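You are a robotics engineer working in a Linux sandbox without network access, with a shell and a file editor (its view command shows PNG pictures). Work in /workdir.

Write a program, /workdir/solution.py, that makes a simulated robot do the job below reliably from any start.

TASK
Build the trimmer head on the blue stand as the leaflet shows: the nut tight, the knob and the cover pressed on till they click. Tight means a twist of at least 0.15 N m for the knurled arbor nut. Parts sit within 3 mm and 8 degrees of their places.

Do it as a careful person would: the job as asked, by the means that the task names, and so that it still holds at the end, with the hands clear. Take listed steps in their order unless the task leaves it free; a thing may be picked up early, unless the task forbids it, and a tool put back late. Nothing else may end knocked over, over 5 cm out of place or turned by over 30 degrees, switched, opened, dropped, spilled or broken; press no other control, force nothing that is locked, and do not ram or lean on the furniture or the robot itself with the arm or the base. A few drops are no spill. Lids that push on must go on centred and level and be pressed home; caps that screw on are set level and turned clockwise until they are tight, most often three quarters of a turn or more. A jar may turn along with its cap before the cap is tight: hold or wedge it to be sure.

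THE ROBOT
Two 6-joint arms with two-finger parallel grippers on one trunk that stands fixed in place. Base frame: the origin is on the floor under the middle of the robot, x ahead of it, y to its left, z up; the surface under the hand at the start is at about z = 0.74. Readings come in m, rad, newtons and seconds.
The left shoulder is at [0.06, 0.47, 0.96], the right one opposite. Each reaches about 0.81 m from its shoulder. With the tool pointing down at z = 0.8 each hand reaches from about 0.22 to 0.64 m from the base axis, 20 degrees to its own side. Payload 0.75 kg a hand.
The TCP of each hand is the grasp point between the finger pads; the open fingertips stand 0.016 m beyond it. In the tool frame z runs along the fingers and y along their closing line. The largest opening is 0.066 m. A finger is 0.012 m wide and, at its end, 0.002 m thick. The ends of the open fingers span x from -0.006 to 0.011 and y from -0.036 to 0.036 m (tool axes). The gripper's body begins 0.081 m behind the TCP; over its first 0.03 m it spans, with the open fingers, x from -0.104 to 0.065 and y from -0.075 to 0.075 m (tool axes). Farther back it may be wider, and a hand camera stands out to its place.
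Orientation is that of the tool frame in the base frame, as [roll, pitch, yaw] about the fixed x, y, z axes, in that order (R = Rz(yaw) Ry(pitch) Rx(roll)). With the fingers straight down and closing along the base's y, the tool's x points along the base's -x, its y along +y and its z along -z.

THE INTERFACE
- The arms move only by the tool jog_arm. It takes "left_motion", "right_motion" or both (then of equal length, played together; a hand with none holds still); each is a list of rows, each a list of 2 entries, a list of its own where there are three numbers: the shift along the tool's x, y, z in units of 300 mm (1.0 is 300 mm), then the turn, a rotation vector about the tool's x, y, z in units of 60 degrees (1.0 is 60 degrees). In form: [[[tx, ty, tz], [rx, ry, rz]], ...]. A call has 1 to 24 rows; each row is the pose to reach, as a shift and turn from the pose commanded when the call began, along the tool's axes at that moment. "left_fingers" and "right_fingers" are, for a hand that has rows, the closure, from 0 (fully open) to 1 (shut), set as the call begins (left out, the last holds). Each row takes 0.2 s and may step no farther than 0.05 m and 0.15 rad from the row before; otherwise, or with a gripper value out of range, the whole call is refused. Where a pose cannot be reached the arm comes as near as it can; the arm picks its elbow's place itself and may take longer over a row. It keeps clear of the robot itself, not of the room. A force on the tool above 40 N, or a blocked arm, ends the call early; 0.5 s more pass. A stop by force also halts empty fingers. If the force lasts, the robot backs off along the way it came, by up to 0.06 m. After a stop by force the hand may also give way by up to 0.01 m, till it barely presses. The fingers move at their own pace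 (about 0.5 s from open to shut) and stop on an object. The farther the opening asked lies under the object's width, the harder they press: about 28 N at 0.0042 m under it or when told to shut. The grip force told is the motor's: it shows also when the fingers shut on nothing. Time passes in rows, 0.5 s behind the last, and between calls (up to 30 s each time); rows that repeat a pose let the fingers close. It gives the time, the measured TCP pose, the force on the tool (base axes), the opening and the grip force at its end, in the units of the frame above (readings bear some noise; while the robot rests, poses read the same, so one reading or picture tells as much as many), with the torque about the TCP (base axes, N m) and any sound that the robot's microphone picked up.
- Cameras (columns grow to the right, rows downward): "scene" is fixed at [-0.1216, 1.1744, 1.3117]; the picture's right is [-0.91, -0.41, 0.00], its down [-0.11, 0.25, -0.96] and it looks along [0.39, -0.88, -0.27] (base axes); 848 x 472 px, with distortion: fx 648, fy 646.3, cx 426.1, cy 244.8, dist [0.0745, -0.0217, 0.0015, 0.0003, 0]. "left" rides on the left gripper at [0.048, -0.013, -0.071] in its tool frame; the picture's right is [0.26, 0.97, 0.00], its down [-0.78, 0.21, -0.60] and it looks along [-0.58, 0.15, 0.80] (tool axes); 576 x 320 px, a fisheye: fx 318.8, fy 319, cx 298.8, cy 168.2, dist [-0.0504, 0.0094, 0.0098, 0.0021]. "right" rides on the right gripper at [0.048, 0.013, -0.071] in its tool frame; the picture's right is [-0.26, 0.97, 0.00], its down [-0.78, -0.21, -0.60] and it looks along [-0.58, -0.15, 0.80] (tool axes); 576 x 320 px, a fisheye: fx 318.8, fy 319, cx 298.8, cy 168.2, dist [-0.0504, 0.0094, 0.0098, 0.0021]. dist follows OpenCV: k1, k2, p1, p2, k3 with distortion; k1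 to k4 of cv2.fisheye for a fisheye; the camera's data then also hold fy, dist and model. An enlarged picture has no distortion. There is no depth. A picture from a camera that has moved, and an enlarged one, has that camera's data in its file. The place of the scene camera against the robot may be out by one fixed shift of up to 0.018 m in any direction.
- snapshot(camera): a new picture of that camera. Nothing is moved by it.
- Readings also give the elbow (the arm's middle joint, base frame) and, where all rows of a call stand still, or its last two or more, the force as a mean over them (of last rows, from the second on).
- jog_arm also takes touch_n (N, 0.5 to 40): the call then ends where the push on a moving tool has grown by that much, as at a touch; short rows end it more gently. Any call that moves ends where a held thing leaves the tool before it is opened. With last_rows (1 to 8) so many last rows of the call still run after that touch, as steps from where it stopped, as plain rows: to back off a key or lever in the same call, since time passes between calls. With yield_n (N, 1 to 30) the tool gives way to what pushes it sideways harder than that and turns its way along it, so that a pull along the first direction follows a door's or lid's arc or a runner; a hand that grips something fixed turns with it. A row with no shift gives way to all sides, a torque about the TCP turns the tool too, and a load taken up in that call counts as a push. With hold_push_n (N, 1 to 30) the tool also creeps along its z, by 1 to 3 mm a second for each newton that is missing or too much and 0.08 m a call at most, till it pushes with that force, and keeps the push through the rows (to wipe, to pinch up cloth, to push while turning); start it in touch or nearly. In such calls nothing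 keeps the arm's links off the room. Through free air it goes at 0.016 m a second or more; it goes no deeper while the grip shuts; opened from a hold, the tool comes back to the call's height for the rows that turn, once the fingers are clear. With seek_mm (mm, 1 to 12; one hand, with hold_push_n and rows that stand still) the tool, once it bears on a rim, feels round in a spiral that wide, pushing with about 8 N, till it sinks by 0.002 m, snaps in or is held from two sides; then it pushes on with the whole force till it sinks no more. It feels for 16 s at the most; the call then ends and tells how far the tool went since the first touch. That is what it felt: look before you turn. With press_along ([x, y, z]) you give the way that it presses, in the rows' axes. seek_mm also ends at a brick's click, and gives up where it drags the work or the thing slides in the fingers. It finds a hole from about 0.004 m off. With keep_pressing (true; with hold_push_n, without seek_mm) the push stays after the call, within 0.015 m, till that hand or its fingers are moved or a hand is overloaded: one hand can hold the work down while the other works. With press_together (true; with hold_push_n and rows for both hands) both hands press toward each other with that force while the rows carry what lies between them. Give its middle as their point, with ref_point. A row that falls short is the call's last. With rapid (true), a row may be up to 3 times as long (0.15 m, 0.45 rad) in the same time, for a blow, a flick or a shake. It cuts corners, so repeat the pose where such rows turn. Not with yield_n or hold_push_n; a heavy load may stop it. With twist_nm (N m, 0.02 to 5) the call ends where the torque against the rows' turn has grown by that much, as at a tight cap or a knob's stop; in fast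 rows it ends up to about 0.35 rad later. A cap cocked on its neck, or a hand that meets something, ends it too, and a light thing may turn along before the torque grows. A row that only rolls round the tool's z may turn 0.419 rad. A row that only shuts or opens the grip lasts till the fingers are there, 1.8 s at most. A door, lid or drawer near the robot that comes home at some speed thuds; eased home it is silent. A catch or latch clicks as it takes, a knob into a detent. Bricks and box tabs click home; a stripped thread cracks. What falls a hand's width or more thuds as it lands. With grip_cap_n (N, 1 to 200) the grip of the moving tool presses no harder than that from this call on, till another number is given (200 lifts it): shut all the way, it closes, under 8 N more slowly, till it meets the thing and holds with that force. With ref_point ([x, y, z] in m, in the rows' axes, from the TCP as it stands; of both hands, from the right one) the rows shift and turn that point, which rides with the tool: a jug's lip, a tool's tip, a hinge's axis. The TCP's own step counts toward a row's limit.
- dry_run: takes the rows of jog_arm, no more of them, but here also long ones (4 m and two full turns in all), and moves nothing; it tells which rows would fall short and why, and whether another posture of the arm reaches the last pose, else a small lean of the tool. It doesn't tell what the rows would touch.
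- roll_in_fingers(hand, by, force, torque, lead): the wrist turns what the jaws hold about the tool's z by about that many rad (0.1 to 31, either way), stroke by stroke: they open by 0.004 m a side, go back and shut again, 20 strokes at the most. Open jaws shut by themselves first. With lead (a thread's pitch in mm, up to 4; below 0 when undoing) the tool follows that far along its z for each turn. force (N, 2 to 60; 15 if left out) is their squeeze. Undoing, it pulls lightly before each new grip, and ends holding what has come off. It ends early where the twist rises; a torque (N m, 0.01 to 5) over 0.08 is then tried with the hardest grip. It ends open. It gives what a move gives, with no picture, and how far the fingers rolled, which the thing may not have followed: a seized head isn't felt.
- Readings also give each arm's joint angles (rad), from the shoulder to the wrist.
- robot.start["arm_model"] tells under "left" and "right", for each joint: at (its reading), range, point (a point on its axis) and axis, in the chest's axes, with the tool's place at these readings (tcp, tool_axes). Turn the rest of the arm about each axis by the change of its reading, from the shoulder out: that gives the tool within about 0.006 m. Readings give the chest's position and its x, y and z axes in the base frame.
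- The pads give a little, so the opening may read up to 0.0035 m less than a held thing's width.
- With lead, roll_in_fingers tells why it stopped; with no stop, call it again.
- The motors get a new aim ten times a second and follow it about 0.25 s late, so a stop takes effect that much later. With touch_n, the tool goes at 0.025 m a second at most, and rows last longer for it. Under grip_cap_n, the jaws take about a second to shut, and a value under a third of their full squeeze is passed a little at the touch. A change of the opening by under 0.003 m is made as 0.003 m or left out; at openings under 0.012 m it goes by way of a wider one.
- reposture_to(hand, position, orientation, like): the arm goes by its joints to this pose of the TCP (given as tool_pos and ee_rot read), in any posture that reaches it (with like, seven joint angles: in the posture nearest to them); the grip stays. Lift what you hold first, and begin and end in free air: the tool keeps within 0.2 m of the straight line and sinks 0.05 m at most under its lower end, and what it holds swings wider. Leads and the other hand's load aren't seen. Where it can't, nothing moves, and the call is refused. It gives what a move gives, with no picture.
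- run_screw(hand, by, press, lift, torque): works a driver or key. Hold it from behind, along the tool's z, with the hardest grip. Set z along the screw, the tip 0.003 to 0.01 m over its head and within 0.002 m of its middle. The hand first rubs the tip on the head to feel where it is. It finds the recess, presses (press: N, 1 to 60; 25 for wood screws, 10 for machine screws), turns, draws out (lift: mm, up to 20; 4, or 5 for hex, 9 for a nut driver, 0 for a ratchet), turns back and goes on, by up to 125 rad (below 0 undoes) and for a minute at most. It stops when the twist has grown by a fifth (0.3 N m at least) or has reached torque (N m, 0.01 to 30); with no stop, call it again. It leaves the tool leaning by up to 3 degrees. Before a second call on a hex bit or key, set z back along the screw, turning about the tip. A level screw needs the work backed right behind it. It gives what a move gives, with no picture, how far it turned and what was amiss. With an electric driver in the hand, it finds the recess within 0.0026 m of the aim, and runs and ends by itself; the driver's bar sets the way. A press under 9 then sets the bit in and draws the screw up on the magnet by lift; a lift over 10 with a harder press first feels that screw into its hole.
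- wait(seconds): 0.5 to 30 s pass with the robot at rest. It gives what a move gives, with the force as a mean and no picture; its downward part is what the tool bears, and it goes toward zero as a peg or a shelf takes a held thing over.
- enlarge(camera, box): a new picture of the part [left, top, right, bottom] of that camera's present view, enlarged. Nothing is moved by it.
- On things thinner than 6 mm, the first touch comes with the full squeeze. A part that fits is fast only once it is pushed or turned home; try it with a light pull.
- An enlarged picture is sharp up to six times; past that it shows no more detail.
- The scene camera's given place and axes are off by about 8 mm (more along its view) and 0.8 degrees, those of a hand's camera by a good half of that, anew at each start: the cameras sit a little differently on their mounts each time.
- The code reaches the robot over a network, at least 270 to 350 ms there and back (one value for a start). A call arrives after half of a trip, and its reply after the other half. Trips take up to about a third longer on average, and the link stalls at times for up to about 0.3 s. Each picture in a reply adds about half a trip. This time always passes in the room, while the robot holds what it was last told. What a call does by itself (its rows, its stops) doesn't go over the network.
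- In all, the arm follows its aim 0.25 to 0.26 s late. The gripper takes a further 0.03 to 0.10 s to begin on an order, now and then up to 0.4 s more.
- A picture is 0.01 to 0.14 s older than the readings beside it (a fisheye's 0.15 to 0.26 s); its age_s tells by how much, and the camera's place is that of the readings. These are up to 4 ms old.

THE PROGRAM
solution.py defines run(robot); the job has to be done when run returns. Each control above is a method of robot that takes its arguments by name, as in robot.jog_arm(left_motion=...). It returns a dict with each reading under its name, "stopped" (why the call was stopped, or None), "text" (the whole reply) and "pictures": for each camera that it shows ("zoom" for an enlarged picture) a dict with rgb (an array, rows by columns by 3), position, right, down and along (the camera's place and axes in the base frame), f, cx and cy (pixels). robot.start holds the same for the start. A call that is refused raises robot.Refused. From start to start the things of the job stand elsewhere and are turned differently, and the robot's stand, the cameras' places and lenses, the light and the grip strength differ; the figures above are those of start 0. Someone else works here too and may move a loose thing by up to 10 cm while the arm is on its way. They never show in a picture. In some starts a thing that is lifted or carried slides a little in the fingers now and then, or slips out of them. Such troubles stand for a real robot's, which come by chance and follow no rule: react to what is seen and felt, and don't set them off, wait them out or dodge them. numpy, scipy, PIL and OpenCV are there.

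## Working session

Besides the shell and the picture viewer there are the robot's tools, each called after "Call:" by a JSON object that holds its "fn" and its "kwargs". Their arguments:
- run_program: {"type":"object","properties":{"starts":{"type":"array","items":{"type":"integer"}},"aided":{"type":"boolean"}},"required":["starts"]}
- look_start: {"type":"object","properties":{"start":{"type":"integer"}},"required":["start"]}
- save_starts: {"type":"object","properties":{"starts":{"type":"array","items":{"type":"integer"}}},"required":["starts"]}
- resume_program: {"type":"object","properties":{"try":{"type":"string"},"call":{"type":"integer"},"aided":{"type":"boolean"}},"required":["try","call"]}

Start 0 reads:
time_s: 0.0
left_tool_pos: [0.3717, 0.2426, 0.992]
left_ee_rot: [3.127, -0.017, 3.14]
left_contact_force: [-0.4, -0.8, 0.1]
left_moment: [-0.01, 0.01, 0.03]
left_gripper_width: 0.0659
left_finger_force: 0.1
left_joint angles: [0.632, 0.124, 0.0, 1.644, 0.0, 1.396, 0.628]
left_elbow: [0.1369, 0.413, 1.2499]
right_tool_pos: [0.2819, -0.0607, 1.0489]
right_ee_rot: [-3.122, -0.01, -3.135]
right_contact_force: [0.3, -0.1, 0.6]
right_moment: [0.03, 0.03, 0.02]
right_gripper_width: 0.0659
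right_finger_force: 0.0
right_joint angles: [1.073, 0.401, 0.0, 1.049, 0.002, 1.712, 1.065]
right_elbow: [0.1422, -0.3191, 1.213]
chest position: [0.0001, 0.0001, 0.9598]
chest axes: [[1.0, 0.0, 0.0], [0.0, 1.0, 0.0], [0.0, 0.0, 1.0]]
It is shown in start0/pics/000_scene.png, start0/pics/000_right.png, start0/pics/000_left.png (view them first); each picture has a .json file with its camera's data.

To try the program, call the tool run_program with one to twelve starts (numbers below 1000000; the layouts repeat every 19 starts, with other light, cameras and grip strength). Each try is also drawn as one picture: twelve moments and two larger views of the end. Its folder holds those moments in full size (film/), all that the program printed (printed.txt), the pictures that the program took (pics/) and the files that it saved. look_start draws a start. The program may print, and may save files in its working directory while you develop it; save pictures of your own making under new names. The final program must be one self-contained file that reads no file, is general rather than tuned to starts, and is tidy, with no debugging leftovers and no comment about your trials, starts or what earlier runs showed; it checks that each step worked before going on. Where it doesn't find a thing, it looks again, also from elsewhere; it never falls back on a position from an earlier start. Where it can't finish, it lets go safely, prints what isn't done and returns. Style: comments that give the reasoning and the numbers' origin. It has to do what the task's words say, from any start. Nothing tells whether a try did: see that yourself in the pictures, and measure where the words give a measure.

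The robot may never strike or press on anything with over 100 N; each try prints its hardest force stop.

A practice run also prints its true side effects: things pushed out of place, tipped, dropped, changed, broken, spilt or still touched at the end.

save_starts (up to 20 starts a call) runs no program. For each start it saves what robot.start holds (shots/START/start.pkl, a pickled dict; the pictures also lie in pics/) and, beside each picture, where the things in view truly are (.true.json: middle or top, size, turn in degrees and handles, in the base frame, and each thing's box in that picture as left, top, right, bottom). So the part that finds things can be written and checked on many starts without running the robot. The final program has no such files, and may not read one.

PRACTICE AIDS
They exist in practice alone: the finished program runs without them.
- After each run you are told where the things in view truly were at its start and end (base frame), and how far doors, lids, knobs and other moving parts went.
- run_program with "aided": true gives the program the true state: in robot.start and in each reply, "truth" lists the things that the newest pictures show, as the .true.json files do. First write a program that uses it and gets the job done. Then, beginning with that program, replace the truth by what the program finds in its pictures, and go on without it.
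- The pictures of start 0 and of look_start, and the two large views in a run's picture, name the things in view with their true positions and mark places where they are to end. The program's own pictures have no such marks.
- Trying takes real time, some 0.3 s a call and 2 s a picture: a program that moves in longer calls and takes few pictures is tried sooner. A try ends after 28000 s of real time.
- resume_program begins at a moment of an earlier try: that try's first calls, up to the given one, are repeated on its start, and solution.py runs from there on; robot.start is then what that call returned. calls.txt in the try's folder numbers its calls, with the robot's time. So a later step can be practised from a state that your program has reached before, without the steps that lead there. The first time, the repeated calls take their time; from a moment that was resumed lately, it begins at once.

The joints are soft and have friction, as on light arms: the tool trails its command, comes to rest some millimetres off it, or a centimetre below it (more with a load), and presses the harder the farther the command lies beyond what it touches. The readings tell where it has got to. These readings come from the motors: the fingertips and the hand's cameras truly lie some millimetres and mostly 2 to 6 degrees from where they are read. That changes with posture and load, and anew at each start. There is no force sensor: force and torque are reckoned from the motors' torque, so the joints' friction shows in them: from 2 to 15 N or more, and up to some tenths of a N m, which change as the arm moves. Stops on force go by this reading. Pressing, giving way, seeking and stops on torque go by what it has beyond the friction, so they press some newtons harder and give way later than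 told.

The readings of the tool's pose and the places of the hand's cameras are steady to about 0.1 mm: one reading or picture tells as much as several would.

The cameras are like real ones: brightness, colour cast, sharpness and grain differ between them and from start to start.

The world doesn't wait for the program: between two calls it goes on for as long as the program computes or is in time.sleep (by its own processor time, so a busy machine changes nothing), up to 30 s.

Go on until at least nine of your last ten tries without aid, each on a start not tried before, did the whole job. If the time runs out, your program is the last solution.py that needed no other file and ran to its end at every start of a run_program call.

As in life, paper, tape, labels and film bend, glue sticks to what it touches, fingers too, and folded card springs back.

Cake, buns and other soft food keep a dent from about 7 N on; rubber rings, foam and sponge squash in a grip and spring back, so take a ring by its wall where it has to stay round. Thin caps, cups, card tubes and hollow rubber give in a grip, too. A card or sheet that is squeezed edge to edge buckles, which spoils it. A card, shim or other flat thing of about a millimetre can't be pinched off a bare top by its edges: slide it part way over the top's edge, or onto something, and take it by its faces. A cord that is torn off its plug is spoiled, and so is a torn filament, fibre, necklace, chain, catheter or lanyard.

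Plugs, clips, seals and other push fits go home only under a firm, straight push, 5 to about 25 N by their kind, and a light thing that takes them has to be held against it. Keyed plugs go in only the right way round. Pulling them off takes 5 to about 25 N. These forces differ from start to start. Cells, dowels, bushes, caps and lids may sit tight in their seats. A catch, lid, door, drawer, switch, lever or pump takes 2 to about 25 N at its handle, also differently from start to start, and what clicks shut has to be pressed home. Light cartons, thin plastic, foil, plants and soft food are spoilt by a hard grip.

```bash
cd /workdir; ls -laR . | head -50; cat start0/pics/*.json; nproc; free -g; python3 -V
```

```text
.:
total 16
drwxr-xr-x  4 agent agent 4096 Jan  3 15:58 .
drwxr-xr-x 22 root  root  4096 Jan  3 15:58 ..
drwxr-xr-x  2 agent agent 4096 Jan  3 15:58 pics
drwxr-xr-x  3 agent agent 4096 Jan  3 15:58 start0

./pics:
total 8
drwxr-xr-x 2 agent agent 4096 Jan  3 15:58 .
drwxr-xr-x 4 agent agent 4096 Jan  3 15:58 ..

./start0:
total 12
drwxr-xr-x 3 agent agent 4096 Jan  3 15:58 .
drwxr-xr-x 4 agent agent 4096 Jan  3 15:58 ..
drwxr-xr-x 2 agent agent 4096 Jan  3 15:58 pics

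./start0/pics:
total 1212
drwxr-xr-x 2 agent agent   4096 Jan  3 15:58 .
drwxr-xr-x 3 agent agent   4096 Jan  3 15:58 ..
-rw-r--r-- 1 agent agent    272 Jan  1  1970 000_left.json
-rw-r--r-- 1 agent agent 264337 Jan  1  1970 000_left.png
-rw-r--r-- 1 agent agent    275 Jan  1  1970 000_right.json
-rw-r--r-- 1 agent agent 261371 Jan  1  1970 000_right.png
-rw-r--r-- 1 agent agent    276 Jan  1  1970 000_scene.json
-rw-r--r-- 1 agent agent 690654 Jan  1  1970 000_scene.png
{"position": [0.3236, 0.2292, 1.064], "right": [-0.2522, 0.9675, 0.0177], "down": [0.7869, 0.1944, 0.5857], "along": [0.5632, 0.1616, -0.8104], "f": 318.8, "cx": 298.8, "cy": 168.2, "fy": 319.0, "dist": [-0.0504, 0.0094, 0.0098, 0.0021], "model": "fisheye", "age_s": 0.17}{"position": [0.2362, -0.0473, 1.1206], "right": [0.25, 0.9681, -0.0211], "down": [0.7838, -0.1896, 0.5914], "along": [0.5684, -0.1644, -0.8061], "f": 318.8, "cx": 298.8, "cy": 168.2, "fy": 319.0, "dist": [-0.0504, 0.0094, 0.0098, 0.0021], "model": "fisheye", "age_s": 0.237}{"position": [-0.1216, 1.1744, 1.3117], "right": [-0.9125, -0.4092, 0.0], "down": [-0.1103, 0.2461, -0.963], "along": [0.394, -0.8787, -0.2697], "f": 648.0, "cx": 426.1, "cy": 244.8, "fy": 646.3, "dist": [0.0745, -0.0217, 0.0015, 0.0003, 0], "model": "radial", "age_s": 0.109}2
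               total        used        free      shared  buff/cache   available
Mem:               3           0           3           0           0           3
Swap:              0           0           0
Python 3.13.15
```

View /workdir/start0/pics/000_scene.png

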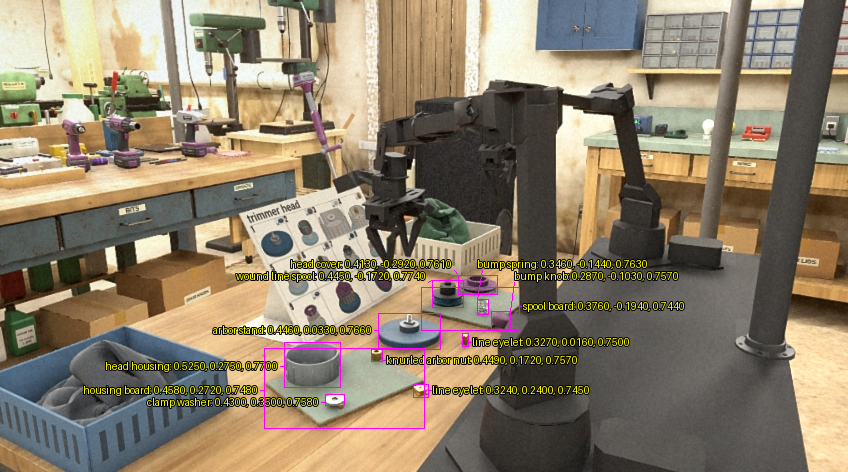

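View /workdir/start0/pics/000_right.png

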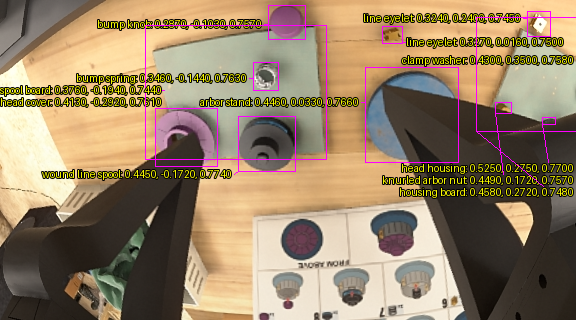

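View /workdir/start0/pics/000_left.png

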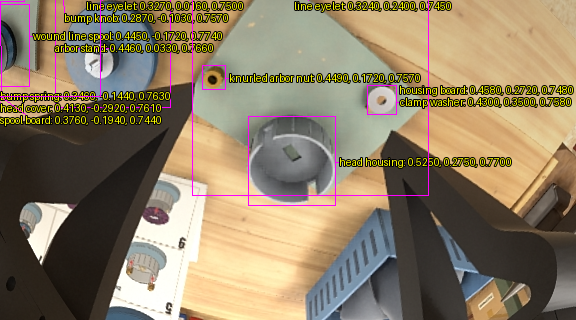

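Call:
{"fn": "save_starts", "kwargs": {"starts": [0,1,2,3,4,5,6,7,8,9,10,11,12,13,14,15,16,17,18]}}

```text
shots/0: start.pkl, pics/000_scene.true.json, pics/000_right.true.json, pics/000_left.true.json
shots/1: start.pkl, pics/000_scene.true.json, pics/000_right.true.json, pics/000_left.true.json
shots/2: start.pkl, pics/000_scene.true.json, pics/000_right.true.json, pics/000_left.true.json
shots/3: start.pkl, pics/000_scene.true.json, pics/000_right.true.json, pics/000_left.true.json
shots/4: start.pkl, pics/000_scene.true.json, pics/000_right.true.json, pics/000_left.true.json
shots/5: start.pkl, pics/000_scene.true.json, pics/000_right.true.json, pics/000_left.true.json
shots/6: start.pkl, pics/000_scene.true.json, pics/000_right.true.json, pics/000_left.true.json
shots/7: start.pkl, pics/000_scene.true.json, pics/000_right.true.json, pics/000_left.true.json
shots/8: start.pkl, pics/000_scene.true.json, pics/000_right.true.json, pics/000_left.true.json
shots/9: start.pkl, pics/000_scene.true.json, pics/000_right.true.json, pics/000_left.true.json
shots/10: start.pkl, pics/000_scene.true.json, pics/000_right.true.json, pics/000_left.true.json
shots/11: start.pkl, pics/000_scene.true.json, pics/000_right.true.json, pics/000_left.true.json
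shots/12: start.pkl, pics/000_scene.true.json, pics/000_right.true.json, pics/000_left.true.json
shots/13: start.pkl, pics/000_scene.true.json, pics/000_right.true.json, pics/000_left.true.json
shots/14: start.pkl, pics/000_scene.true.json, pics/000_right.true.json, pics/000_left.true.json
shots/15: start.pkl, pics/000_scene.true.json, pics/000_right.true.json, pics/000_left.true.json
shots/16: start.pkl, pics/000_scene.true.json, pics/000_right.true.json, pics/000_left.true.json
shots/17: start.pkl, pics/000_scene.true.json, pics/000_right.true.json, pics/000_left.true.json
shots/18: start.pkl, pics/000_scene.true.json, pics/000_right.true.json, pics/000_left.true.json
```

```bash
cd /workdir; ls shots/0 shots/0/pics; cat shots/0/pics/000_scene.true.json; echo; python3 -c "
import pickle
d=pickle.load(open('shots/0/start.pkl','rb'))
for k,v in d.items():
    if k=='pictures':
        for c,p in v.items():
            print(c,{a:(b if a!='rgb' else b.shape) for a,b in p.items()})
    else: print(repr(k),repr(v))
"; pip list 2>/dev/null
```

```text
shots/0:
pics
start.pkl

shots/0/pics:
000_left.json
000_left.png
000_left.true.json
000_right.json
000_right.png
000_right.true.json
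000_scene.json
000_scene.png
000_scene.true.json
{"time_s": 0.0, "things": [{"name": "arbor stand", "centre": [0.446, 0.033, 0.766], "size": [0.132, 0.129, 0.052], "yaw": -2.0, "tilt": 0, "foot_top_z": [0.74, 0.791], "box": [378, 313, 440, 349]}, {"name": "head housing", "centre": [0.525, 0.275, 0.77], "size": [0.095, 0.096, 0.042], "yaw": -133.0, "tilt": 0, "foot_top_z": [0.749, 0.791], "box": [284, 342, 340, 387]}, {"name": "line eyelet", "centre": [0.324, 0.24, 0.745], "size": [0.01, 0.018, 0.02], "yaw": 158.0, "tilt": 90, "foot_top_z": [0.74, 0.75], "box": [413, 384, 428, 397]}, {"name": "line eyelet", "centre": [0.327, 0.016, 0.75], "size": [0.01, 0.018, 0.02], "yaw": -173.0, "tilt": 0, "foot_top_z": [0.74, 0.76], "box": [462, 333, 468, 346]}, {"name": "clamp washer", "centre": [0.43, 0.35, 0.758], "size": [0.032, 0.032, 0.003], "yaw": -114.0, "tilt": 0, "foot_top_z": [0.757, 0.76], "box": [325, 394, 344, 405]}, {"name": "bump spring", "centre": [0.346, -0.144, 0.763], "size": [0.027, 0.027, 0.028], "yaw": 82.0, "tilt": 0, "foot_top_z": [0.749, 0.777], "box": [477, 299, 488, 314]}, {"name": "wound line spool", "centre": [0.445, -0.172, 0.774], "size": [0.076, 0.076, 0.05], "yaw": 46.0, "tilt": 0, "foot_top_z": [0.749, 0.799], "box": [432, 280, 463, 307]}, {"name": "knurled arbor nut", "centre": [0.449, 0.172, 0.757], "size": [0.02, 0.02, 0.016], "yaw": -102.0, "tilt": 0, "foot_top_z": [0.749, 0.765], "box": [371, 349, 382, 361]}, {"name": "bump knob", "centre": [0.287, -0.103, 0.757], "size": [0.04, 0.04, 0.022], "yaw": -65.0, "tilt": 20, "foot_top_z": [0.737, 0.777], "box": [491, 311, 510, 329]}, {"name": "head cover", "centre": [0.413, -0.292, 0.761], "size": [0.098, 0.098, 0.024], "yaw": -100.0, "tilt": 0, "foot_top_z": [0.749, 0.773], "box": [458, 275, 497, 294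]}, {"name": "housing board", "centre": [0.458, 0.272, 0.748], "size": [0.22, 0.18, 0.017], "yaw": -114.0, "tilt": 0, "foot_top_z": [0.74, 0.757], "box": [264, 348, 424, 428]}, {"name": "spool board", "centre": [0.376, -0.194, 0.744], "size": [0.22, 0.18, 0.009], "yaw": -97.0, "tilt": 0, "foot_top_z": [0.74, 0.749], "box": [421, 287, 519, 330]}]}
'stopped' None
'text' 'time_s: 0.0\nleft_tool_pos: [0.3717, 0.2426, 0.992]\nleft_ee_rot: [3.127, -0.017, 3.14]\nleft_contact_force: [-0.4, -0.8, 0.1]\nleft_moment: [-0.01, 0.01, 0.03]\nleft_gripper_width: 0.0659\nleft_finger_force: 0.1\nleft_joint angles: [0.632, 0.124, 0.0, 1.644, 0.0, 1.396, 0.628]\nleft_elbow: [0.1369, 0.413, 1.2499]\nright_tool_pos: [0.2819, -0.0607, 1.0489]\nright_ee_rot: [-3.122, -0.01, -3.135]\nright_contact_force: [0.3, -0.1, 0.6]\nright_moment: [0.03, 0.03, 0.02]\nright_gripper_width: 0.0659\nright_finger_force: 0.0\nright_joint angles: [1.073, 0.401, 0.0, 1.049, 0.002, 1.712, 1.065]\nright_elbow: [0.1422, -0.3191, 1.213]\nchest position: [0.0001, 0.0001, 0.9598]\nchest axes: [[1.0, 0.0, 0.0], [0.0, 1.0, 0.0], [0.0, 0.0, 1.0]]'
'time_s' 0.0
'left_tool_pos' [0.3717, 0.2426, 0.992]
'left_ee_rot' [3.127, -0.017, 3.14]
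'left_contact_force' [-0.4, -0.8, 0.1]
'left_moment' [-0.01, 0.01, 0.03]
'left_gripper_width' 0.0659
'left_finger_force' 0.1
'left_joint angles' [0.632, 0.124, 0.0, 1.644, 0.0, 1.396, 0.628]
'left_elbow' [0.1369, 0.413, 1.2499]
'right_tool_pos' [0.2819, -0.0607, 1.0489]
'right_ee_rot' [-3.122, -0.01, -3.135]
'right_contact_force' [0.3, -0.1, 0.6]
'right_moment' [0.03, 0.03, 0.02]
'right_gripper_width' 0.0659
'right_finger_force' 0.0
'right_joint angles' [1.073, 0.401, 0.0, 1.049, 0.002, 1.712, 1.065]
'right_elbow' [0.1422, -0.3191, 1.213]
'chest position' [0.0001, 0.0001, 0.9598]
'chest axes' [[1.0, 0.0, 0.0], [0.0, 1.0, 0.0], [0.0, 0.0, 1.0]]
scene {'position': array([-0.1216,  1.1744,  1.3117]), 'right': array([-0.9125, -0.4092,  0.    ]), 'down': array([-0.1103,  0.2461, -0.963 ]), 'along': array([ 0.394 , -0.8787, -0.2697]), 'f': 648.0, 'cx': 426.1, 'cy': 244.8, 'fy': 646.3, 'dist': array([ 0.0745, -0.0217,  0.0015,  0.0003,  0.    ]), 'model': 'radial', 'age_s': 0.109, 'rgb': (472, 848, 3)}
right {'position': array([ 0.2362, -0.0473,  1.1206]), 'right': array([ 0.25  ,  0.9681, -0.0211]), 'down': array([ 0.7838, -0.1896,  0.5914]), 'along': array([ 0.5684, -0.1644, -0.8061]), 'f': 318.8, 'cx': 298.8, 'cy': 168.2, 'fy': 319.0, 'dist': array([-0.0504,  0.0094,  0.0098,  0.0021]), 'model': 'fisheye', 'age_s': 0.237, 'rgb': (320, 576, 3)}
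left {'position': array([0.3236, 0.2292, 1.064 ]), 'right': array([-0.2522,  0.9675,  0.0177]), 'down': array([0.7869, 0.1944, 0.5857]), 'along': array([ 0.5632,  0.1616, -0.8104]), 'f': 318.8, 'cx': 298.8, 'cy': 168.2, 'fy': 319.0, 'dist': array([-0.0504,  0.0094,  0.0098,  0.0021]), 'model': 'fisheye', 'age_s': 0.17, 'rgb': (320, 576, 3)}
'arm_model' {'left': {'at': [0.63094, 0.12322, 0.0, 1.64445, -0.00052, 1.39644, 0.62832], 'range': [[-3.05433, 3.05433], [-1.81514, 1.22173], [0.0, 0.0], [0.03491, 3.10669], [-3.05433, 3.05433], [-1.8326, 2.19911], [-3.05433, 3.05433]], 'point': [[0.06, 0.47, -0.0481], [0.06, 0.47, 0.0], [0.06, 0.47, 0.0], [0.1375, 0.4134, 0.2904], [0.2959, 0.2977, 0.2513], [0.375, 0.2398, 0.2317], [0.3732, 0.2412, 0.127]], 'axis': [[0.0, 0.0, -1.0], [0.59, 0.8074, 0.0], [0.0, 0.0, 0.0], [0.59, 0.8074, 0.0], [-0.7918, 0.5786, 0.1956], [0.5901, 0.8074, 0.0006], [0.0178, -0.0137, 0.9997]], 'slides': [False, False, False, False, False, False, False], 'tcp': [0.3716, 0.2426, 0.032], 'tool_axes': [[-0.9999, 0.002, 0.017], [0.0022, 0.9999, 0.0137], [-0.017, 0.0137, -0.9998]]}, 'right': {'at': [1.07338, 0.40195, 0.0, 1.04947, 0.00122, 1.71252, 1.06517], 'range': [[-3.05433, 3.05433], [-1.81514, 1.22173], [0.0, 0.0], [0.03491, 3.10669], [-3.05433, 3.05433], [-1.8326, 2.19911], [-3.05433, 3.05433]], 'point': [[0.06, -0.47, -0.048], [0.06, -0.47, 0.0], [0.06, -0.47, 0.0], [0.1422, -0.3187, 0.2528], [0.2369, -0.1442, 0.2766], [0.2843, -0.057, 0.2886], [0.2831, -0.0589, 0.1838]], 'axis': [[0.0, 0.0, 1.0], [-0.8788, 0.4772, 0.0], [0.0, 0.0, 0.0], [-0.8788, 0.4772, 0.0], [0.4738, 0.8725, 0.1192], [-0.8789, 0.4771, 0.0012], [-0.0117, -0.019, -0.9998]], 'slides': [False, False, False, False, False, False, False], 'tcp': [0.282, -0.0607, 0.0889], 'tool_axes': [[-0.9999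, -0.0073, 0.011], [-0.0075, 0.9998, -0.0189], [-0.0109, -0.0189, -0.9998]]}}
```

```bash
cd /workdir; mkdir -p v; cat > mont.py <<'E'
import sys, cv2, numpy as np
def mont(files,out,cols=2,scale=1.0,label=True):
    ims=[]
    for f in files:
        im=cv2.imread(f) if isinstance(f,str) else f
        if scale!=1: im=cv2.resize(im,None,fx=scale,fy=scale,interpolation=cv2.INTER_CUBIC if scale>1 else cv2.INTER_AREA)
        im=im.copy()
        if label and isinstance(f,str): cv2.putText(im,'/'.join(f.split('/')[-3:]).replace('/pics',''),(4,14),0,0.45,(0,255,255),1,cv2.LINE_AA)
        ims.append(im)
    h=max(i.shape[0] for i in ims); w=max(i.shape[1] for i in ims)
    rows=(len(ims)+cols-1)//cols
    M=np.zeros((rows*h,cols*w,3),np.uint8)
    for k,i in enumerate(ims): M[k//cols*h:k//cols*h+i.shape[0],k%cols*w:k%cols*w+i.shape[1]]=i
    cv2.imwrite(out,M)
if __name__=='__main__':
    mont(sys.argv[4:],sys.argv[1],int(sys.argv[2]),float(sys.argv[3]))
E
python3 - <<'E'
import json,cv2
from mont import mont
for s in range(19):
    t={}
    for c in ['scene','left','right']:
        for th in json.load(open(f'shots/{s}/pics/000_{c}.true.json'))['things']:
            t[(th['name'],tuple(th['centre']))]=th
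    print('---',s)
    for k in sorted(t):
        th=t[k]; print('  %-18s'%th['name'],th['centre'],th['size'],th['yaw'],th['tilt'],th['foot_top_z'])
E
```

```text
--- 0
  arbor stand        [0.446, 0.033, 0.766] [0.132, 0.129, 0.052] -2.0 0 [0.74, 0.791]
  bump knob          [0.287, -0.103, 0.757] [0.04, 0.04, 0.022] -65.0 20 [0.737, 0.777]
  bump spring        [0.346, -0.144, 0.763] [0.027, 0.027, 0.028] 82.0 0 [0.749, 0.777]
  clamp washer       [0.43, 0.35, 0.758] [0.032, 0.032, 0.003] -114.0 0 [0.757, 0.76]
  head cover         [0.413, -0.292, 0.761] [0.098, 0.098, 0.024] -100.0 0 [0.749, 0.773]
  head housing       [0.525, 0.275, 0.77] [0.095, 0.096, 0.042] -133.0 0 [0.749, 0.791]
  housing board      [0.458, 0.272, 0.748] [0.22, 0.18, 0.017] -114.0 0 [0.74, 0.757]
  knurled arbor nut  [0.449, 0.172, 0.757] [0.02, 0.02, 0.016] -102.0 0 [0.749, 0.765]
  line eyelet        [0.324, 0.24, 0.745] [0.01, 0.018, 0.02] 158.0 90 [0.74, 0.75]
  line eyelet        [0.327, 0.016, 0.75] [0.01, 0.018, 0.02] -173.0 0 [0.74, 0.76]
  spool board        [0.376, -0.194, 0.744] [0.22, 0.18, 0.009] -97.0 0 [0.74, 0.749]
  wound line spool   [0.445, -0.172, 0.774] [0.076, 0.076, 0.05] 46.0 0 [0.749, 0.799]
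--- 1
  arbor stand        [0.508, -0.002, 0.766] [0.132, 0.129, 0.052] 177.0 0 [0.74, 0.791]
  bump knob          [0.353, -0.104, 0.76] [0.04, 0.04, 0.022] 176.0 0 [0.749, 0.771]
  bump spring        [0.342, -0.307, 0.763] [0.027, 0.027, 0.028] -42.0 0 [0.749, 0.777]
  clamp washer       [0.388, 0.309, 0.758] [0.032, 0.032, 0.003] -92.0 0 [0.757, 0.76]
  head cover         [0.447, -0.287, 0.761] [0.098, 0.098, 0.024] -177.0 0 [0.749, 0.773]
  head housing       [0.499, 0.142, 0.77] [0.095, 0.096, 0.042] 179.0 0 [0.749, 0.791]
  housing board      [0.444, 0.247, 0.748] [0.22, 0.18, 0.017] -92.0 0 [0.74, 0.757]
  knurled arbor nut  [0.376, 0.072, 0.748] [0.02, 0.02, 0.016] -169.0 0 [0.74, 0.756]
  line eyelet        [0.331, 0.199, 0.749] [0.01, 0.018, 0.02] -101.0 90 [0.74, 0.758]
  line eyelet        [0.421, 0.127, 0.75] [0.01, 0.018, 0.02] -49.0 0 [0.74, 0.76]
  spool board        [0.426, -0.213, 0.744] [0.22, 0.18, 0.009] -92.0 0 [0.74, 0.749]
  trimmer head leaflet [0.706, -0.016, 0.873] [0.42, 0.193, 0.265] -90.0 0 [0.74, 1.005]
  wound line spool   [0.528, -0.148, 0.772] [0.076, 0.076, 0.05] -130.0 12 [0.737, 0.808]
--- 2
  arbor stand        [0.417, -0.171, 0.766] [0.132, 0.129, 0.052] -162.0 0 [0.74, 0.791]
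  bump knob          [0.304, -0.258, 0.76] [0.04, 0.04, 0.022] -134.0 0 [0.749, 0.771]
  bump spring        [0.266, -0.328, 0.763] [0.027, 0.027, 0.028] 82.0 0 [0.749, 0.777]
  clamp washer       [0.473, 0.131, 0.758] [0.032, 0.032, 0.003] -120.0 0 [0.757, 0.76]
  head cover         [0.26, -0.467, 0.759] [0.098, 0.098, 0.024] 79.0 10 [0.738, 0.78]
  head housing       [0.562, 0.063, 0.77] [0.095, 0.096, 0.042] 157.0 0 [0.749, 0.791]
  housing board      [0.492, 0.05, 0.748] [0.22, 0.18, 0.017] -120.0 0 [0.74, 0.757]
  knurled arbor nut  [0.394, 0.035, 0.757] [0.02, 0.02, 0.016] 112.0 0 [0.749, 0.765]
  line eyelet        [0.398, 0.085, 0.75] [0.01, 0.018, 0.02] -60.0 0 [0.74, 0.76]
  line eyelet        [0.416, -0.014, 0.759] [0.01, 0.018, 0.02] -121.0 0 [0.749, 0.769]
  spool board        [0.259, -0.347, 0.744] [0.22, 0.18, 0.009] -120.0 0 [0.74, 0.749]
  trimmer head leaflet [0.612, -0.287, 0.873] [0.42, 0.193, 0.265] -118.0 0 [0.74, 1.005]
  wound line spool   [0.366, -0.342, 0.774] [0.076, 0.076, 0.05] -85.0 0 [0.749, 0.799]
--- 3
  arbor stand        [0.478, -0.036, 0.766] [0.132, 0.129, 0.052] 93.0 0 [0.74, 0.791]
  bump knob          [0.415, -0.262, 0.76] [0.04, 0.04, 0.022] 79.0 0 [0.749, 0.771]
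  bump spring        [0.397, -0.198, 0.763] [0.027, 0.027, 0.028] 42.0 0 [0.749, 0.777]
  clamp washer       [0.393, 0.262, 0.758] [0.032, 0.032, 0.003] -86.0 0 [0.757, 0.76]
  head cover         [0.537, -0.327, 0.761] [0.098, 0.098, 0.024] 121.0 0 [0.749, 0.773]
  head housing       [0.54, 0.22, 0.77] [0.095, 0.096, 0.042] 73.0 0 [0.749, 0.791]
  housing board      [0.455, 0.206, 0.748] [0.22, 0.18, 0.017] -86.0 0 [0.74, 0.757]
  knurled arbor nut  [0.443, 0.099, 0.757] [0.02, 0.02, 0.016] -72.0 0 [0.749, 0.765]
  line eyelet        [0.391, 0.119, 0.759] [0.01, 0.018, 0.02] -130.0 0 [0.749, 0.769]
  line eyelet        [0.531, 0.118, 0.759] [0.01, 0.018, 0.02] 72.0 0 [0.749, 0.769]
  spool board        [0.484, -0.253, 0.744] [0.22, 0.18, 0.009] -86.0 0 [0.74, 0.749]
  wound line spool   [0.566, -0.155, 0.774] [0.076, 0.076, 0.05] -78.0 0 [0.749, 0.799]
--- 4
  arbor stand        [0.554, 0.057, 0.766] [0.132, 0.129, 0.052] 129.0 0 [0.74, 0.791]
  bump knob          [0.414, -0.056, 0.757] [0.04, 0.04, 0.022] -96.0 19 [0.738, 0.776]
  bump spring        [0.43, -0.257, 0.763] [0.027, 0.027, 0.028] 104.0 0 [0.749, 0.777]
  clamp washer       [0.444, 0.336, 0.758] [0.032, 0.032, 0.003] -86.0 0 [0.757, 0.76]
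  head cover         [0.561, -0.283, 0.759] [0.098, 0.098, 0.024] 97.0 10 [0.737, 0.781]
  head housing       [0.605, 0.345, 0.768] [0.095, 0.096, 0.042] -75.0 9 [0.738, 0.798]
  housing board      [0.505, 0.28, 0.748] [0.22, 0.18, 0.017] -86.0 0 [0.74, 0.757]
  knurled arbor nut  [0.459, 0.188, 0.757] [0.02, 0.02, 0.016] 123.0 0 [0.749, 0.765]
  line eyelet        [0.435, 0.019, 0.75] [0.01, 0.018, 0.02] -100.0 0 [0.74, 0.76]
  line eyelet        [0.445, 0.379, 0.759] [0.01, 0.018, 0.02] 24.0 0 [0.749, 0.769]
  spool board        [0.501, -0.176, 0.744] [0.22, 0.18, 0.009] -91.0 0 [0.74, 0.749]
  wound line spool   [0.601, -0.111, 0.773] [0.076, 0.076, 0.05] -63.0 12 [0.737, 0.808]
--- 5
  arbor stand        [0.56, 0.057, 0.766] [0.132, 0.129, 0.052] 104.0 0 [0.74, 0.791]
  bump knob          [0.472, -0.162, 0.76] [0.04, 0.04, 0.022] 103.0 0 [0.749, 0.771]
  bump spring        [0.498, -0.08, 0.763] [0.027, 0.027, 0.028] 98.0 0 [0.749, 0.777]
  clamp washer       [0.368, 0.332, 0.758] [0.032, 0.032, 0.003] -77.0 0 [0.757, 0.76]
  head cover         [0.625, -0.217, 0.761] [0.098, 0.098, 0.024] 176.0 0 [0.749, 0.773]
  head housing       [0.52, 0.361, 0.769] [0.095, 0.096, 0.042] 168.0 10 [0.737, 0.801]
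  housing board      [0.438, 0.287, 0.748] [0.22, 0.18, 0.017] -77.0 0 [0.74, 0.757]
  knurled arbor nut  [0.416, 0.157, 0.748] [0.02, 0.02, 0.016] 140.0 0 [0.74, 0.756]
  line eyelet        [0.427, 0.099, 0.75] [0.01, 0.018, 0.02] 134.0 0 [0.74, 0.76]
  line eyelet        [0.56, 0.213, 0.745] [0.01, 0.018, 0.02] 110.0 90 [0.74, 0.75]
  spool board        [0.56, -0.166, 0.744] [0.22, 0.18, 0.009] -80.0 0 [0.74, 0.749]
  wound line spool   [0.585, -0.101, 0.774] [0.076, 0.076, 0.05] -80.0 0 [0.749, 0.799]
--- 6
  arbor stand        [0.426, -0.083, 0.766] [0.132, 0.129, 0.052] 16.0 0 [0.74, 0.791]
  bump knob          [0.222, -0.337, 0.76] [0.04, 0.04, 0.022] -110.0 0 [0.749, 0.771]
  bump spring        [0.278, -0.165, 0.763] [0.027, 0.027, 0.028] 78.0 0 [0.749, 0.777]
  clamp washer       [0.36, 0.22, 0.758] [0.032, 0.032, 0.003] -96.0 0 [0.757, 0.76]Traceback (most recent call last):
  File "<stdin>", line 10, in <module>
KeyError: 'size'
```

```bash
cd /workdir; python3 mont.py v/a.png 2 1 shots/{0,1,2,3,4,5}/pics/000_scene.png
```

```text
(no output)
```

View /workdir/v/a.png

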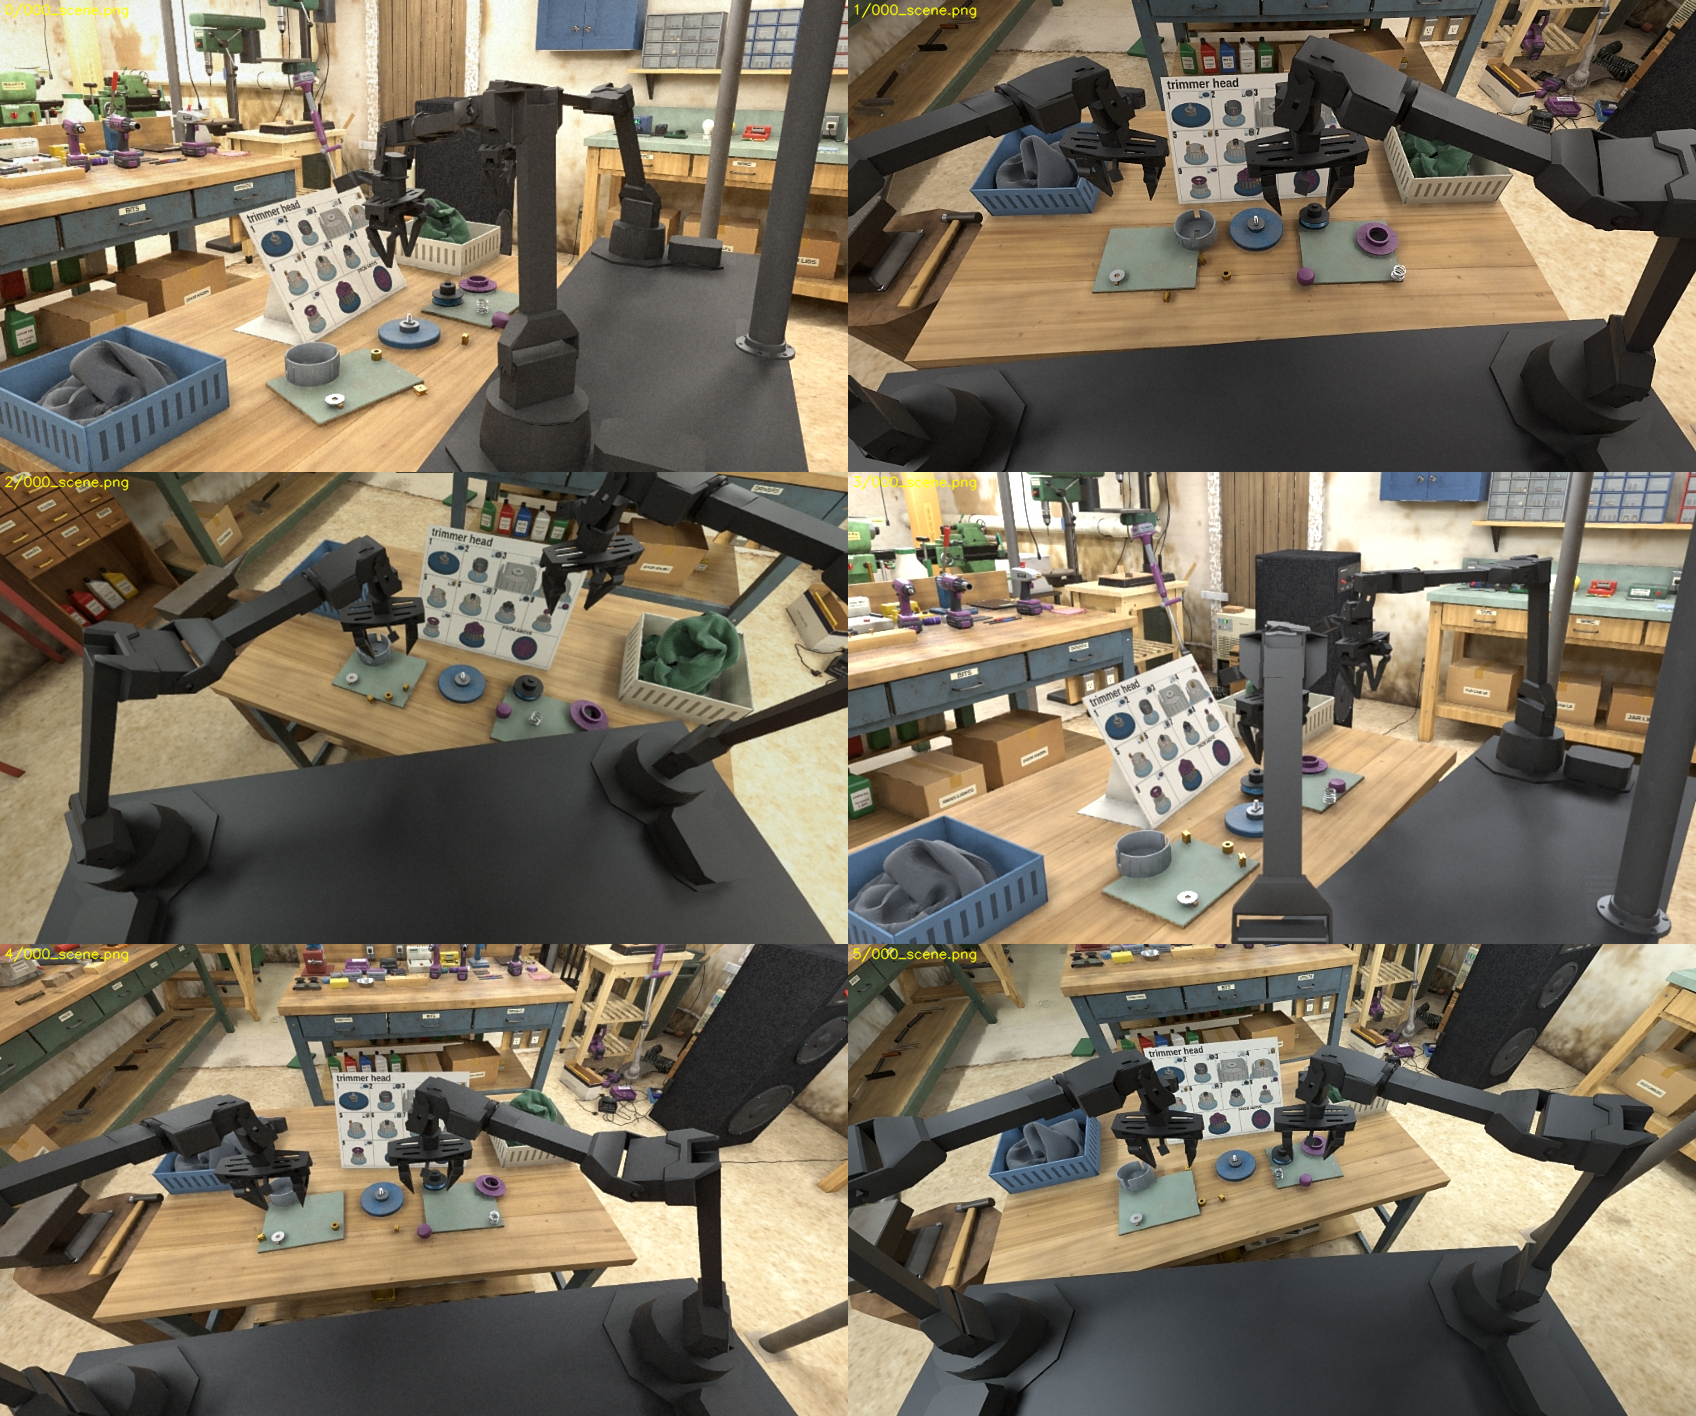

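```bash
cd /workdir; python3 - <<'E'
import json,cv2,pickle
for s in range(6,19):
    t={}
    for c in ['scene','left','right']:
        for th in json.load(open(f'shots/{s}/pics/000_{c}.true.json'))['things']:
            k=(th['name'],tuple(th.get('centre',[])))
            if k not in t or 'size' in th: t[k]=th
    d=pickle.load(open(f'shots/{s}/start.pkl','rb'))
    print('---',s,d['left_tool_pos'],d['right_tool_pos'],d['pictures']['scene']['position'],d['chest position'])
    for k in sorted(t):
        th=t[k]; 
        if 'size' not in th: print('  ',th); continue
        print('  %-8s'%th['name'].split()[-1],*th['centre'],int(th['yaw']),th['tilt'],end=';')
    print()
E
```

```text
--- 6 [0.348, 0.0574, 1.0329] [0.3837, -0.2771, 1.0231] [-0.1241 -0.0323  1.4728] [0.0, 0.0, 0.9599]
  stand    0.426 -0.083 0.766 16 0;  knob     0.222 -0.337 0.76 -110 0;  spring   0.278 -0.165 0.763 78 0;  washer   0.36 0.22 0.758 -96 0;   {'name': 'green work t-shirt', 'centre': [0.554, -0.62, 0.8], 'corners': [[0.632, -0.689, 0.814], [0.659, -0.565, 0.782], [0.466, -0.529, 0.747], [0.444, -0.642, 0.754]], 'top_z': 0.914, 'own_corners': [[0.604, -0.544, 0.747], [0.579, -0.58, 0.746], [0.524, -0.539, 0.763], [0.542, -0.536, 0.746]], 'lies_open': 0.1, 'neck': [0.543, -0.637, 0.841], 'box': [483, 107, 550, 178]}
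  cover    0.407 -0.382 0.758 36 8;  housing  0.473 0.226 0.77 -86 0;  board    0.41 0.154 0.748 -96 0;  nut      0.422 0.05 0.757 -73 0;  eyelet   0.331 0.103 0.759 64 0;  eyelet   0.347 0.166 0.759 -64 0;  board    0.322 -0.283 0.744 -100 0;  leaflet  0.685 -0.016 0.873 -91 0;  spool    0.348 -0.225 0.774 -21 0;
--- 7 [0.3333, 0.1194, 1.0379] [0.3164, -0.158, 1.0543] [-0.0105  0.7927  1.3362] [0.0, 0.0001, 0.9599]
  stand    0.491 -0.013 0.766 -174 0;  knob     0.458 -0.24 0.76 -166 0;  spring   0.401 -0.126 0.753 -145 90;  washer   0.352 0.276 0.758 -78 0;  cover    0.537 -0.339 0.761 7 0;  housing  0.507 0.311 0.769 1 9;  board    0.422 0.23 0.748 -78 0;  nut      0.394 0.001 0.748 85 0;  eyelet   0.363 0.217 0.759 134 0;  eyelet   0.448 0.146 0.759 95 0;  board    0.527 -0.229 0.744 -72 0;  leaflet  0.719 0.097 0.873 -84 0;  spool    0.541 -0.161 0.774 -72 0;
--- 8 [0.3172, 0.158, 1.0689] [0.3268, -0.1336, 1.0568] [0.1208 0.7291 1.4523] [0.0001, -0.0001, 0.9601]
  stand    0.49 -0.019 0.766 -101 0;  knob     0.356 -0.272 0.758 30 25;  spring   0.395 -0.144 0.763 19 0;  washer   0.495 0.269 0.758 -100 0;  cover    0.479 -0.372 0.761 -35 13;  housing  0.602 0.26 0.77 -15 0;  board    0.541 0.199 0.748 -100 0;  nut      0.504 0.188 0.757 -124 0;  eyelet   0.515 0.076 0.75 83 0;  eyelet   0.611 0.137 0.759 153 0;  board    0.457 -0.253 0.744 -100 0;  spool    0.52 -0.156 0.774 157 0;
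--- 9 [0.3511, 0.0202, 0.9521] [0.4206, -0.4196, 1.0017] [-0.3789  2.3154  2.1808] [0.0001, 0.0001, 0.96]
  stand    0.348 -0.153 0.766 -34 0;  knob     0.25 -0.459 0.76 -126 0;  spring   0.264 -0.401 0.763 37 0;  washer   0.407 0.143 0.758 -104 0;   {'name': 'green work t-shirt', 'centre': [0.541, -0.72, 0.8], 'corners': [[0.615, -0.792, 0.814], [0.649, -0.67, 0.782], [0.458, -0.624, 0.747], [0.43, -0.735, 0.754]], 'top_z': 0.914, 'own_corners': [[0.595, -0.646, 0.747], [0.568, -0.681, 0.746], [0.516, -0.636, 0.763], [0.534, -0.634, 0.746]], 'lies_open': 0.1, 'neck': [0.529, -0.736, 0.841], 'box': [419, 251, 450, 280]}
  cover    0.374 -0.438 0.761 -104 0;  housing  0.537 0.127 0.77 -103 0;  board    0.448 0.071 0.748 -104 0;  nut      0.432 0.052 0.757 75 0;  eyelet   0.357 -0.027 0.75 76 0;  eyelet   0.534 -0.049 0.745 70 90;  basket   0.535 -0.725 0.785 -104 0;  board    0.353 -0.379 0.744 -104 0;  leaflet  0.648 -0.248 0.873 -99 0;  spool    0.388 -0.314 0.774 -87 0;
--- 10 [0.353, 0.2236, 1.0317] [0.2768, -0.0811, 1.074] [-0.5485  1.1704  2.026 ] [0.0, 0.0, 0.96]
  stand    0.382 0.063 0.766 121 0;  knob     0.303 -0.246 0.758 -172 23;  spring   0.352 -0.171 0.763 107 0;  washer   0.414 0.35 0.758 -97 0;  cover    0.439 -0.229 0.761 -97 0;  housing  0.538 0.391 0.769 -120 11;  board    0.465 0.283 0.748 -97 0;  nut      0.39 0.239 0.757 -138 0;  eyelet   0.442 0.269 0.759 147 0;  eyelet   0.553 0.274 0.759 -177 0;  board    0.41 -0.174 0.744 -97 0;  spool    0.452 -0.118 0.774 -97 0;
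--- 11 [0.2725, 0.0976, 1.0714] [0.3864, -0.2858, 1.0033] [-0.1111 -0.0151  1.4827] [0.0, -0.0001, 0.96]
  stand    0.349 -0.038 0.766 19 0;  knob     0.325 -0.377 0.76 -179 0;  spring   0.321 -0.259 0.763 -119 0;  washer   0.308 0.233 0.758 -85 0;  cover    0.447 -0.328 0.761 -87 0;  housing  0.422 0.274 0.77 1 0;  board    0.371 0.178 0.748 -85 0;  nut      0.399 0.149 0.757 -152 0;  eyelet   0.328 0.128 0.759 114 0;  eyelet   0.483 0.053 0.745 -174 90;  board    0.409 -0.278 0.744 -87 0;  leaflet  0.655 -0.031 0.873 -88 0;  spool    0.406 -0.185 0.774 140 0;
--- 12 [0.3499, 0.0357, 0.9519] [0.3259, -0.3889, 0.9882] [-0.2371  0.4027  1.2695] [0.0001, 0.0001, 0.9601]
  stand    0.477 -0.2 0.766 -31 0;  knob     0.3 -0.42 0.76 -104 0;  spring   0.261 -0.465 0.763 -97 0;  washer   0.439 0.113 0.758 -104 0;  cover    0.406 -0.53 0.758 158 8;  housing  0.541 0.044 0.77 108 0;  board    0.48 0.04 0.748 -104 0;  nut      0.452 -0.081 0.748 -68 0;  eyelet   0.379 -0.044 0.759 114 0;  eyelet   0.563 -0.094 0.749 -110 90;  board    0.365 -0.405 0.744 -104 0;  spool    0.419 -0.321 0.774 -16 0;
--- 13 [0.4452, 0.2982, 1.0223] [0.3443, -0.0732, 1.0005] [-0.1248  0.003   1.4661] [0.0001, -0.0, 0.9602]
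  stand    0.468 0.041 0.766 -99 0;  knob     0.329 -0.229 0.758 42 24;  spring   0.425 -0.134 0.763 89 0;  washer   0.374 0.32 0.758 -93 0;   {'name': 'grey work shorts', 'centre': [0.711, 0.558, 0.78], 'corners': [[0.797, 0.448, 0.746], [0.782, 0.67, 0.746], [0.61, 0.656, 0.756], [0.671, 0.452, 0.748]], 'top_z': 0.878, 'own_corners': [[0.671, 0.504, 0.747], [0.772, 0.465, 0.746], [0.773, 0.654, 0.747], [0.647, 0.586, 0.746]], 'lies_open': 0.2, 'neck': [0.627, 0.648, 0.746], 'box': [237, 107, 308, 151]}
  cover    0.485 -0.231 0.761 -174 0;  housing  0.528 0.201 0.768 45 9;  board    0.429 0.257 0.748 -93 0;  nut      0.43 0.213 0.757 152 0;  eyelet   0.362 0.194 0.759 174 0;  eyelet   0.45 0.39 0.75 -93 0;  board    0.426 -0.189 0.744 -91 0;  leaflet  0.728 0.038 0.873 -97 0;  spool    0.509 -0.1 0.774 9 0;
--- 14 [0.3656, 0.2025, 1.0419] [0.2727, -0.0963, 1.0601] [0.4405 1.1937 1.4853] [-0.0003, -0.0001, 0.9602]
  stand    0.536 0.024 0.766 45 0;  knob     0.297 -0.215 0.76 168 0;  spring   0.427 -0.088 0.763 -154 0;  washer   0.63 0.295 0.758 -122 0;  cover    0.416 -0.263 0.761 139 0;  housing  0.735 0.17 0.769 -177 10;  board    0.648 0.214 0.748 -122 0;  nut      0.551 0.192 0.757 -21 0;  eyelet   0.595 0.183 0.759 119 0;  eyelet   0.606 0.266 0.759 -142 0;  board    0.425 -0.175 0.744 -121 0;  spool    0.509 -0.121 0.774 -35 0;
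--- 15 [0.3141, 0.1641, 1.0381] [0.278, -0.0778, 1.0781] [-0.1662  1.1379  1.4855] [-0.0001, -0.0001, 0.9601]
  stand    0.344 0.032 0.766 -180 0;  knob     0.311 -0.263 0.76 -92 0;  spring   0.314 -0.071 0.763 -177 0;  washer   0.343 0.358 0.758 -90 0;  cover    0.431 -0.215 0.761 -90 0;  housing  0.466 0.337 0.77 32 0;  board    0.401 0.298 0.748 -90 0;  nut      0.331 0.135 0.748 81 0;  eyelet   0.366 0.178 0.75 -73 0;  eyelet   0.479 0.2 0.759 -170 0;  board    0.397 -0.162 0.744 -90 0;  leaflet  0.702 0.078 0.873 -82 0;  spool    0.484 -0.083 0.774 59 0;
--- 16 [0.333, 0.1191, 1.0459] [0.3373, -0.2468, 1.0388] [-0.113   0.0144  1.48  ] [0.0, 0.0001, 0.96]
  stand    0.449 -0.105 0.766 89 0;  knob     0.319 -0.221 0.76 -79 0;  spring   0.303 -0.37 0.763 -109 0;  washer   0.401 0.214 0.758 -102 0;  cover    0.436 -0.365 0.761 -93 0;  housing  0.484 0.133 0.77 -124 0;  board    0.445 0.143 0.748 -102 0;  nut      0.326 -0.045 0.748 152 0;  eyelet   0.382 0.145 0.759 -163 0;  eyelet   0.387 0.057 0.759 157 0;  board    0.383 -0.303 0.744 -103 0;  leaflet  0.691 -0.029 0.873 -98 0;  spool    0.463 -0.252 0.774 -107 0;
--- 17 [0.3447, 0.0755, 0.9816] [0.3197, -0.15, 1.0348] [-0.6367  1.0751  1.668 ] [0.0001, -0.0, 0.9599]
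  stand    0.453 -0.088 0.766 131 0;  knob     0.318 -0.193 0.758 -15 24;  spring   0.252 -0.364 0.754 74 90;  washer   0.342 0.209 0.758 -94 0;  cover    0.274 -0.295 0.76 177 12;  housing  0.493 0.127 0.769 -14 10;  board    0.396 0.146 0.748 -94 0;  nut      0.399 0.077 0.757 79 0;  eyelet   0.314 -0.009 0.75 -101 0;  eyelet   0.323 0.169 0.759 76 0;  board    0.368 -0.313 0.744 -94 0;  leaflet  0.675 -0.082 0.873 -95 0;  spool    0.433 -0.264 0.774 -176 0;
--- 18 [0.3793, 0.174, 0.9931] [0.3256, -0.1367, 1.0584] [-0.1137  0.0148  1.4792] [-0.0001, -0.0, 0.9599]
  stand    0.386 -0.009 0.766 12 0;  knob     0.412 -0.224 0.76 168 0;  spring   0.496 -0.2 0.763 139 0;  washer   0.315 0.297 0.758 -77 0;  cover    0.556 -0.294 0.761 127 0;  housing  0.463 0.306 0.77 -178 0;  board    0.384 0.251 0.748 -77 0;  nut      0.337 0.154 0.757 -36 0;  eyelet   0.394 0.125 0.75 -139 0;  eyelet   0.469 0.193 0.759 48 0;  board    0.484 -0.198 0.744 -77 0;  leaflet  0.699 0.051 0.873 -75 0;  spool    0.534 -0.09 0.774 180 0;
```

```bash
cd /workdir; cat > solution.py <<'E'
import numpy as np, cv2, json
from scipy.spatial.transform import Rotation as Rot
def run(robot):
    r=robot.start
    print(json.dumps(r.get('truth'),default=str)[:6000])
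    print([k for k in r])
    r=robot.enlarge(camera='scene',box=[400,40,610,210])
    print(r['text']); print({k:(v if k!='rgb' else v.shape) for k,v in r['pictures']['zoom'].items()})
    for b in ([415,70,510,123],[480,70,575,123],[410,110,505,163],[470,110,565,163],[405,140,500,193],[470,150,565,203]):
        r=robot.enlarge(camera='scene',box=b)
    r=robot.jog_arm(right_motion=[[[0,-0.1*k,0],[0,0,0]] for k in range(1,7)])
    print(r['text']); print(list(r), list(r['pictures']))
    for b in ([400,40,610,210],[480,70,575,123],[490,110,585,163]):
        r=robot.enlarge(camera='scene',box=b)
    r=robot.enlarge(camera='left',box=[200,100,392,207])
    print(r['text']); print({k:(v if k!='rgb' else v.shape) for k,v in r['pictures']['zoom'].items()})
    r=robot.enlarge(camera='left',box=[0,0,576,320])
    print(r['text']); print({k:(v if k!='rgb' else v.shape) for k,v in r['pictures']['zoom'].items()})
    r=robot.snapshot(camera='left')
    print(r['text'])
E
```

```text
(no output)
```

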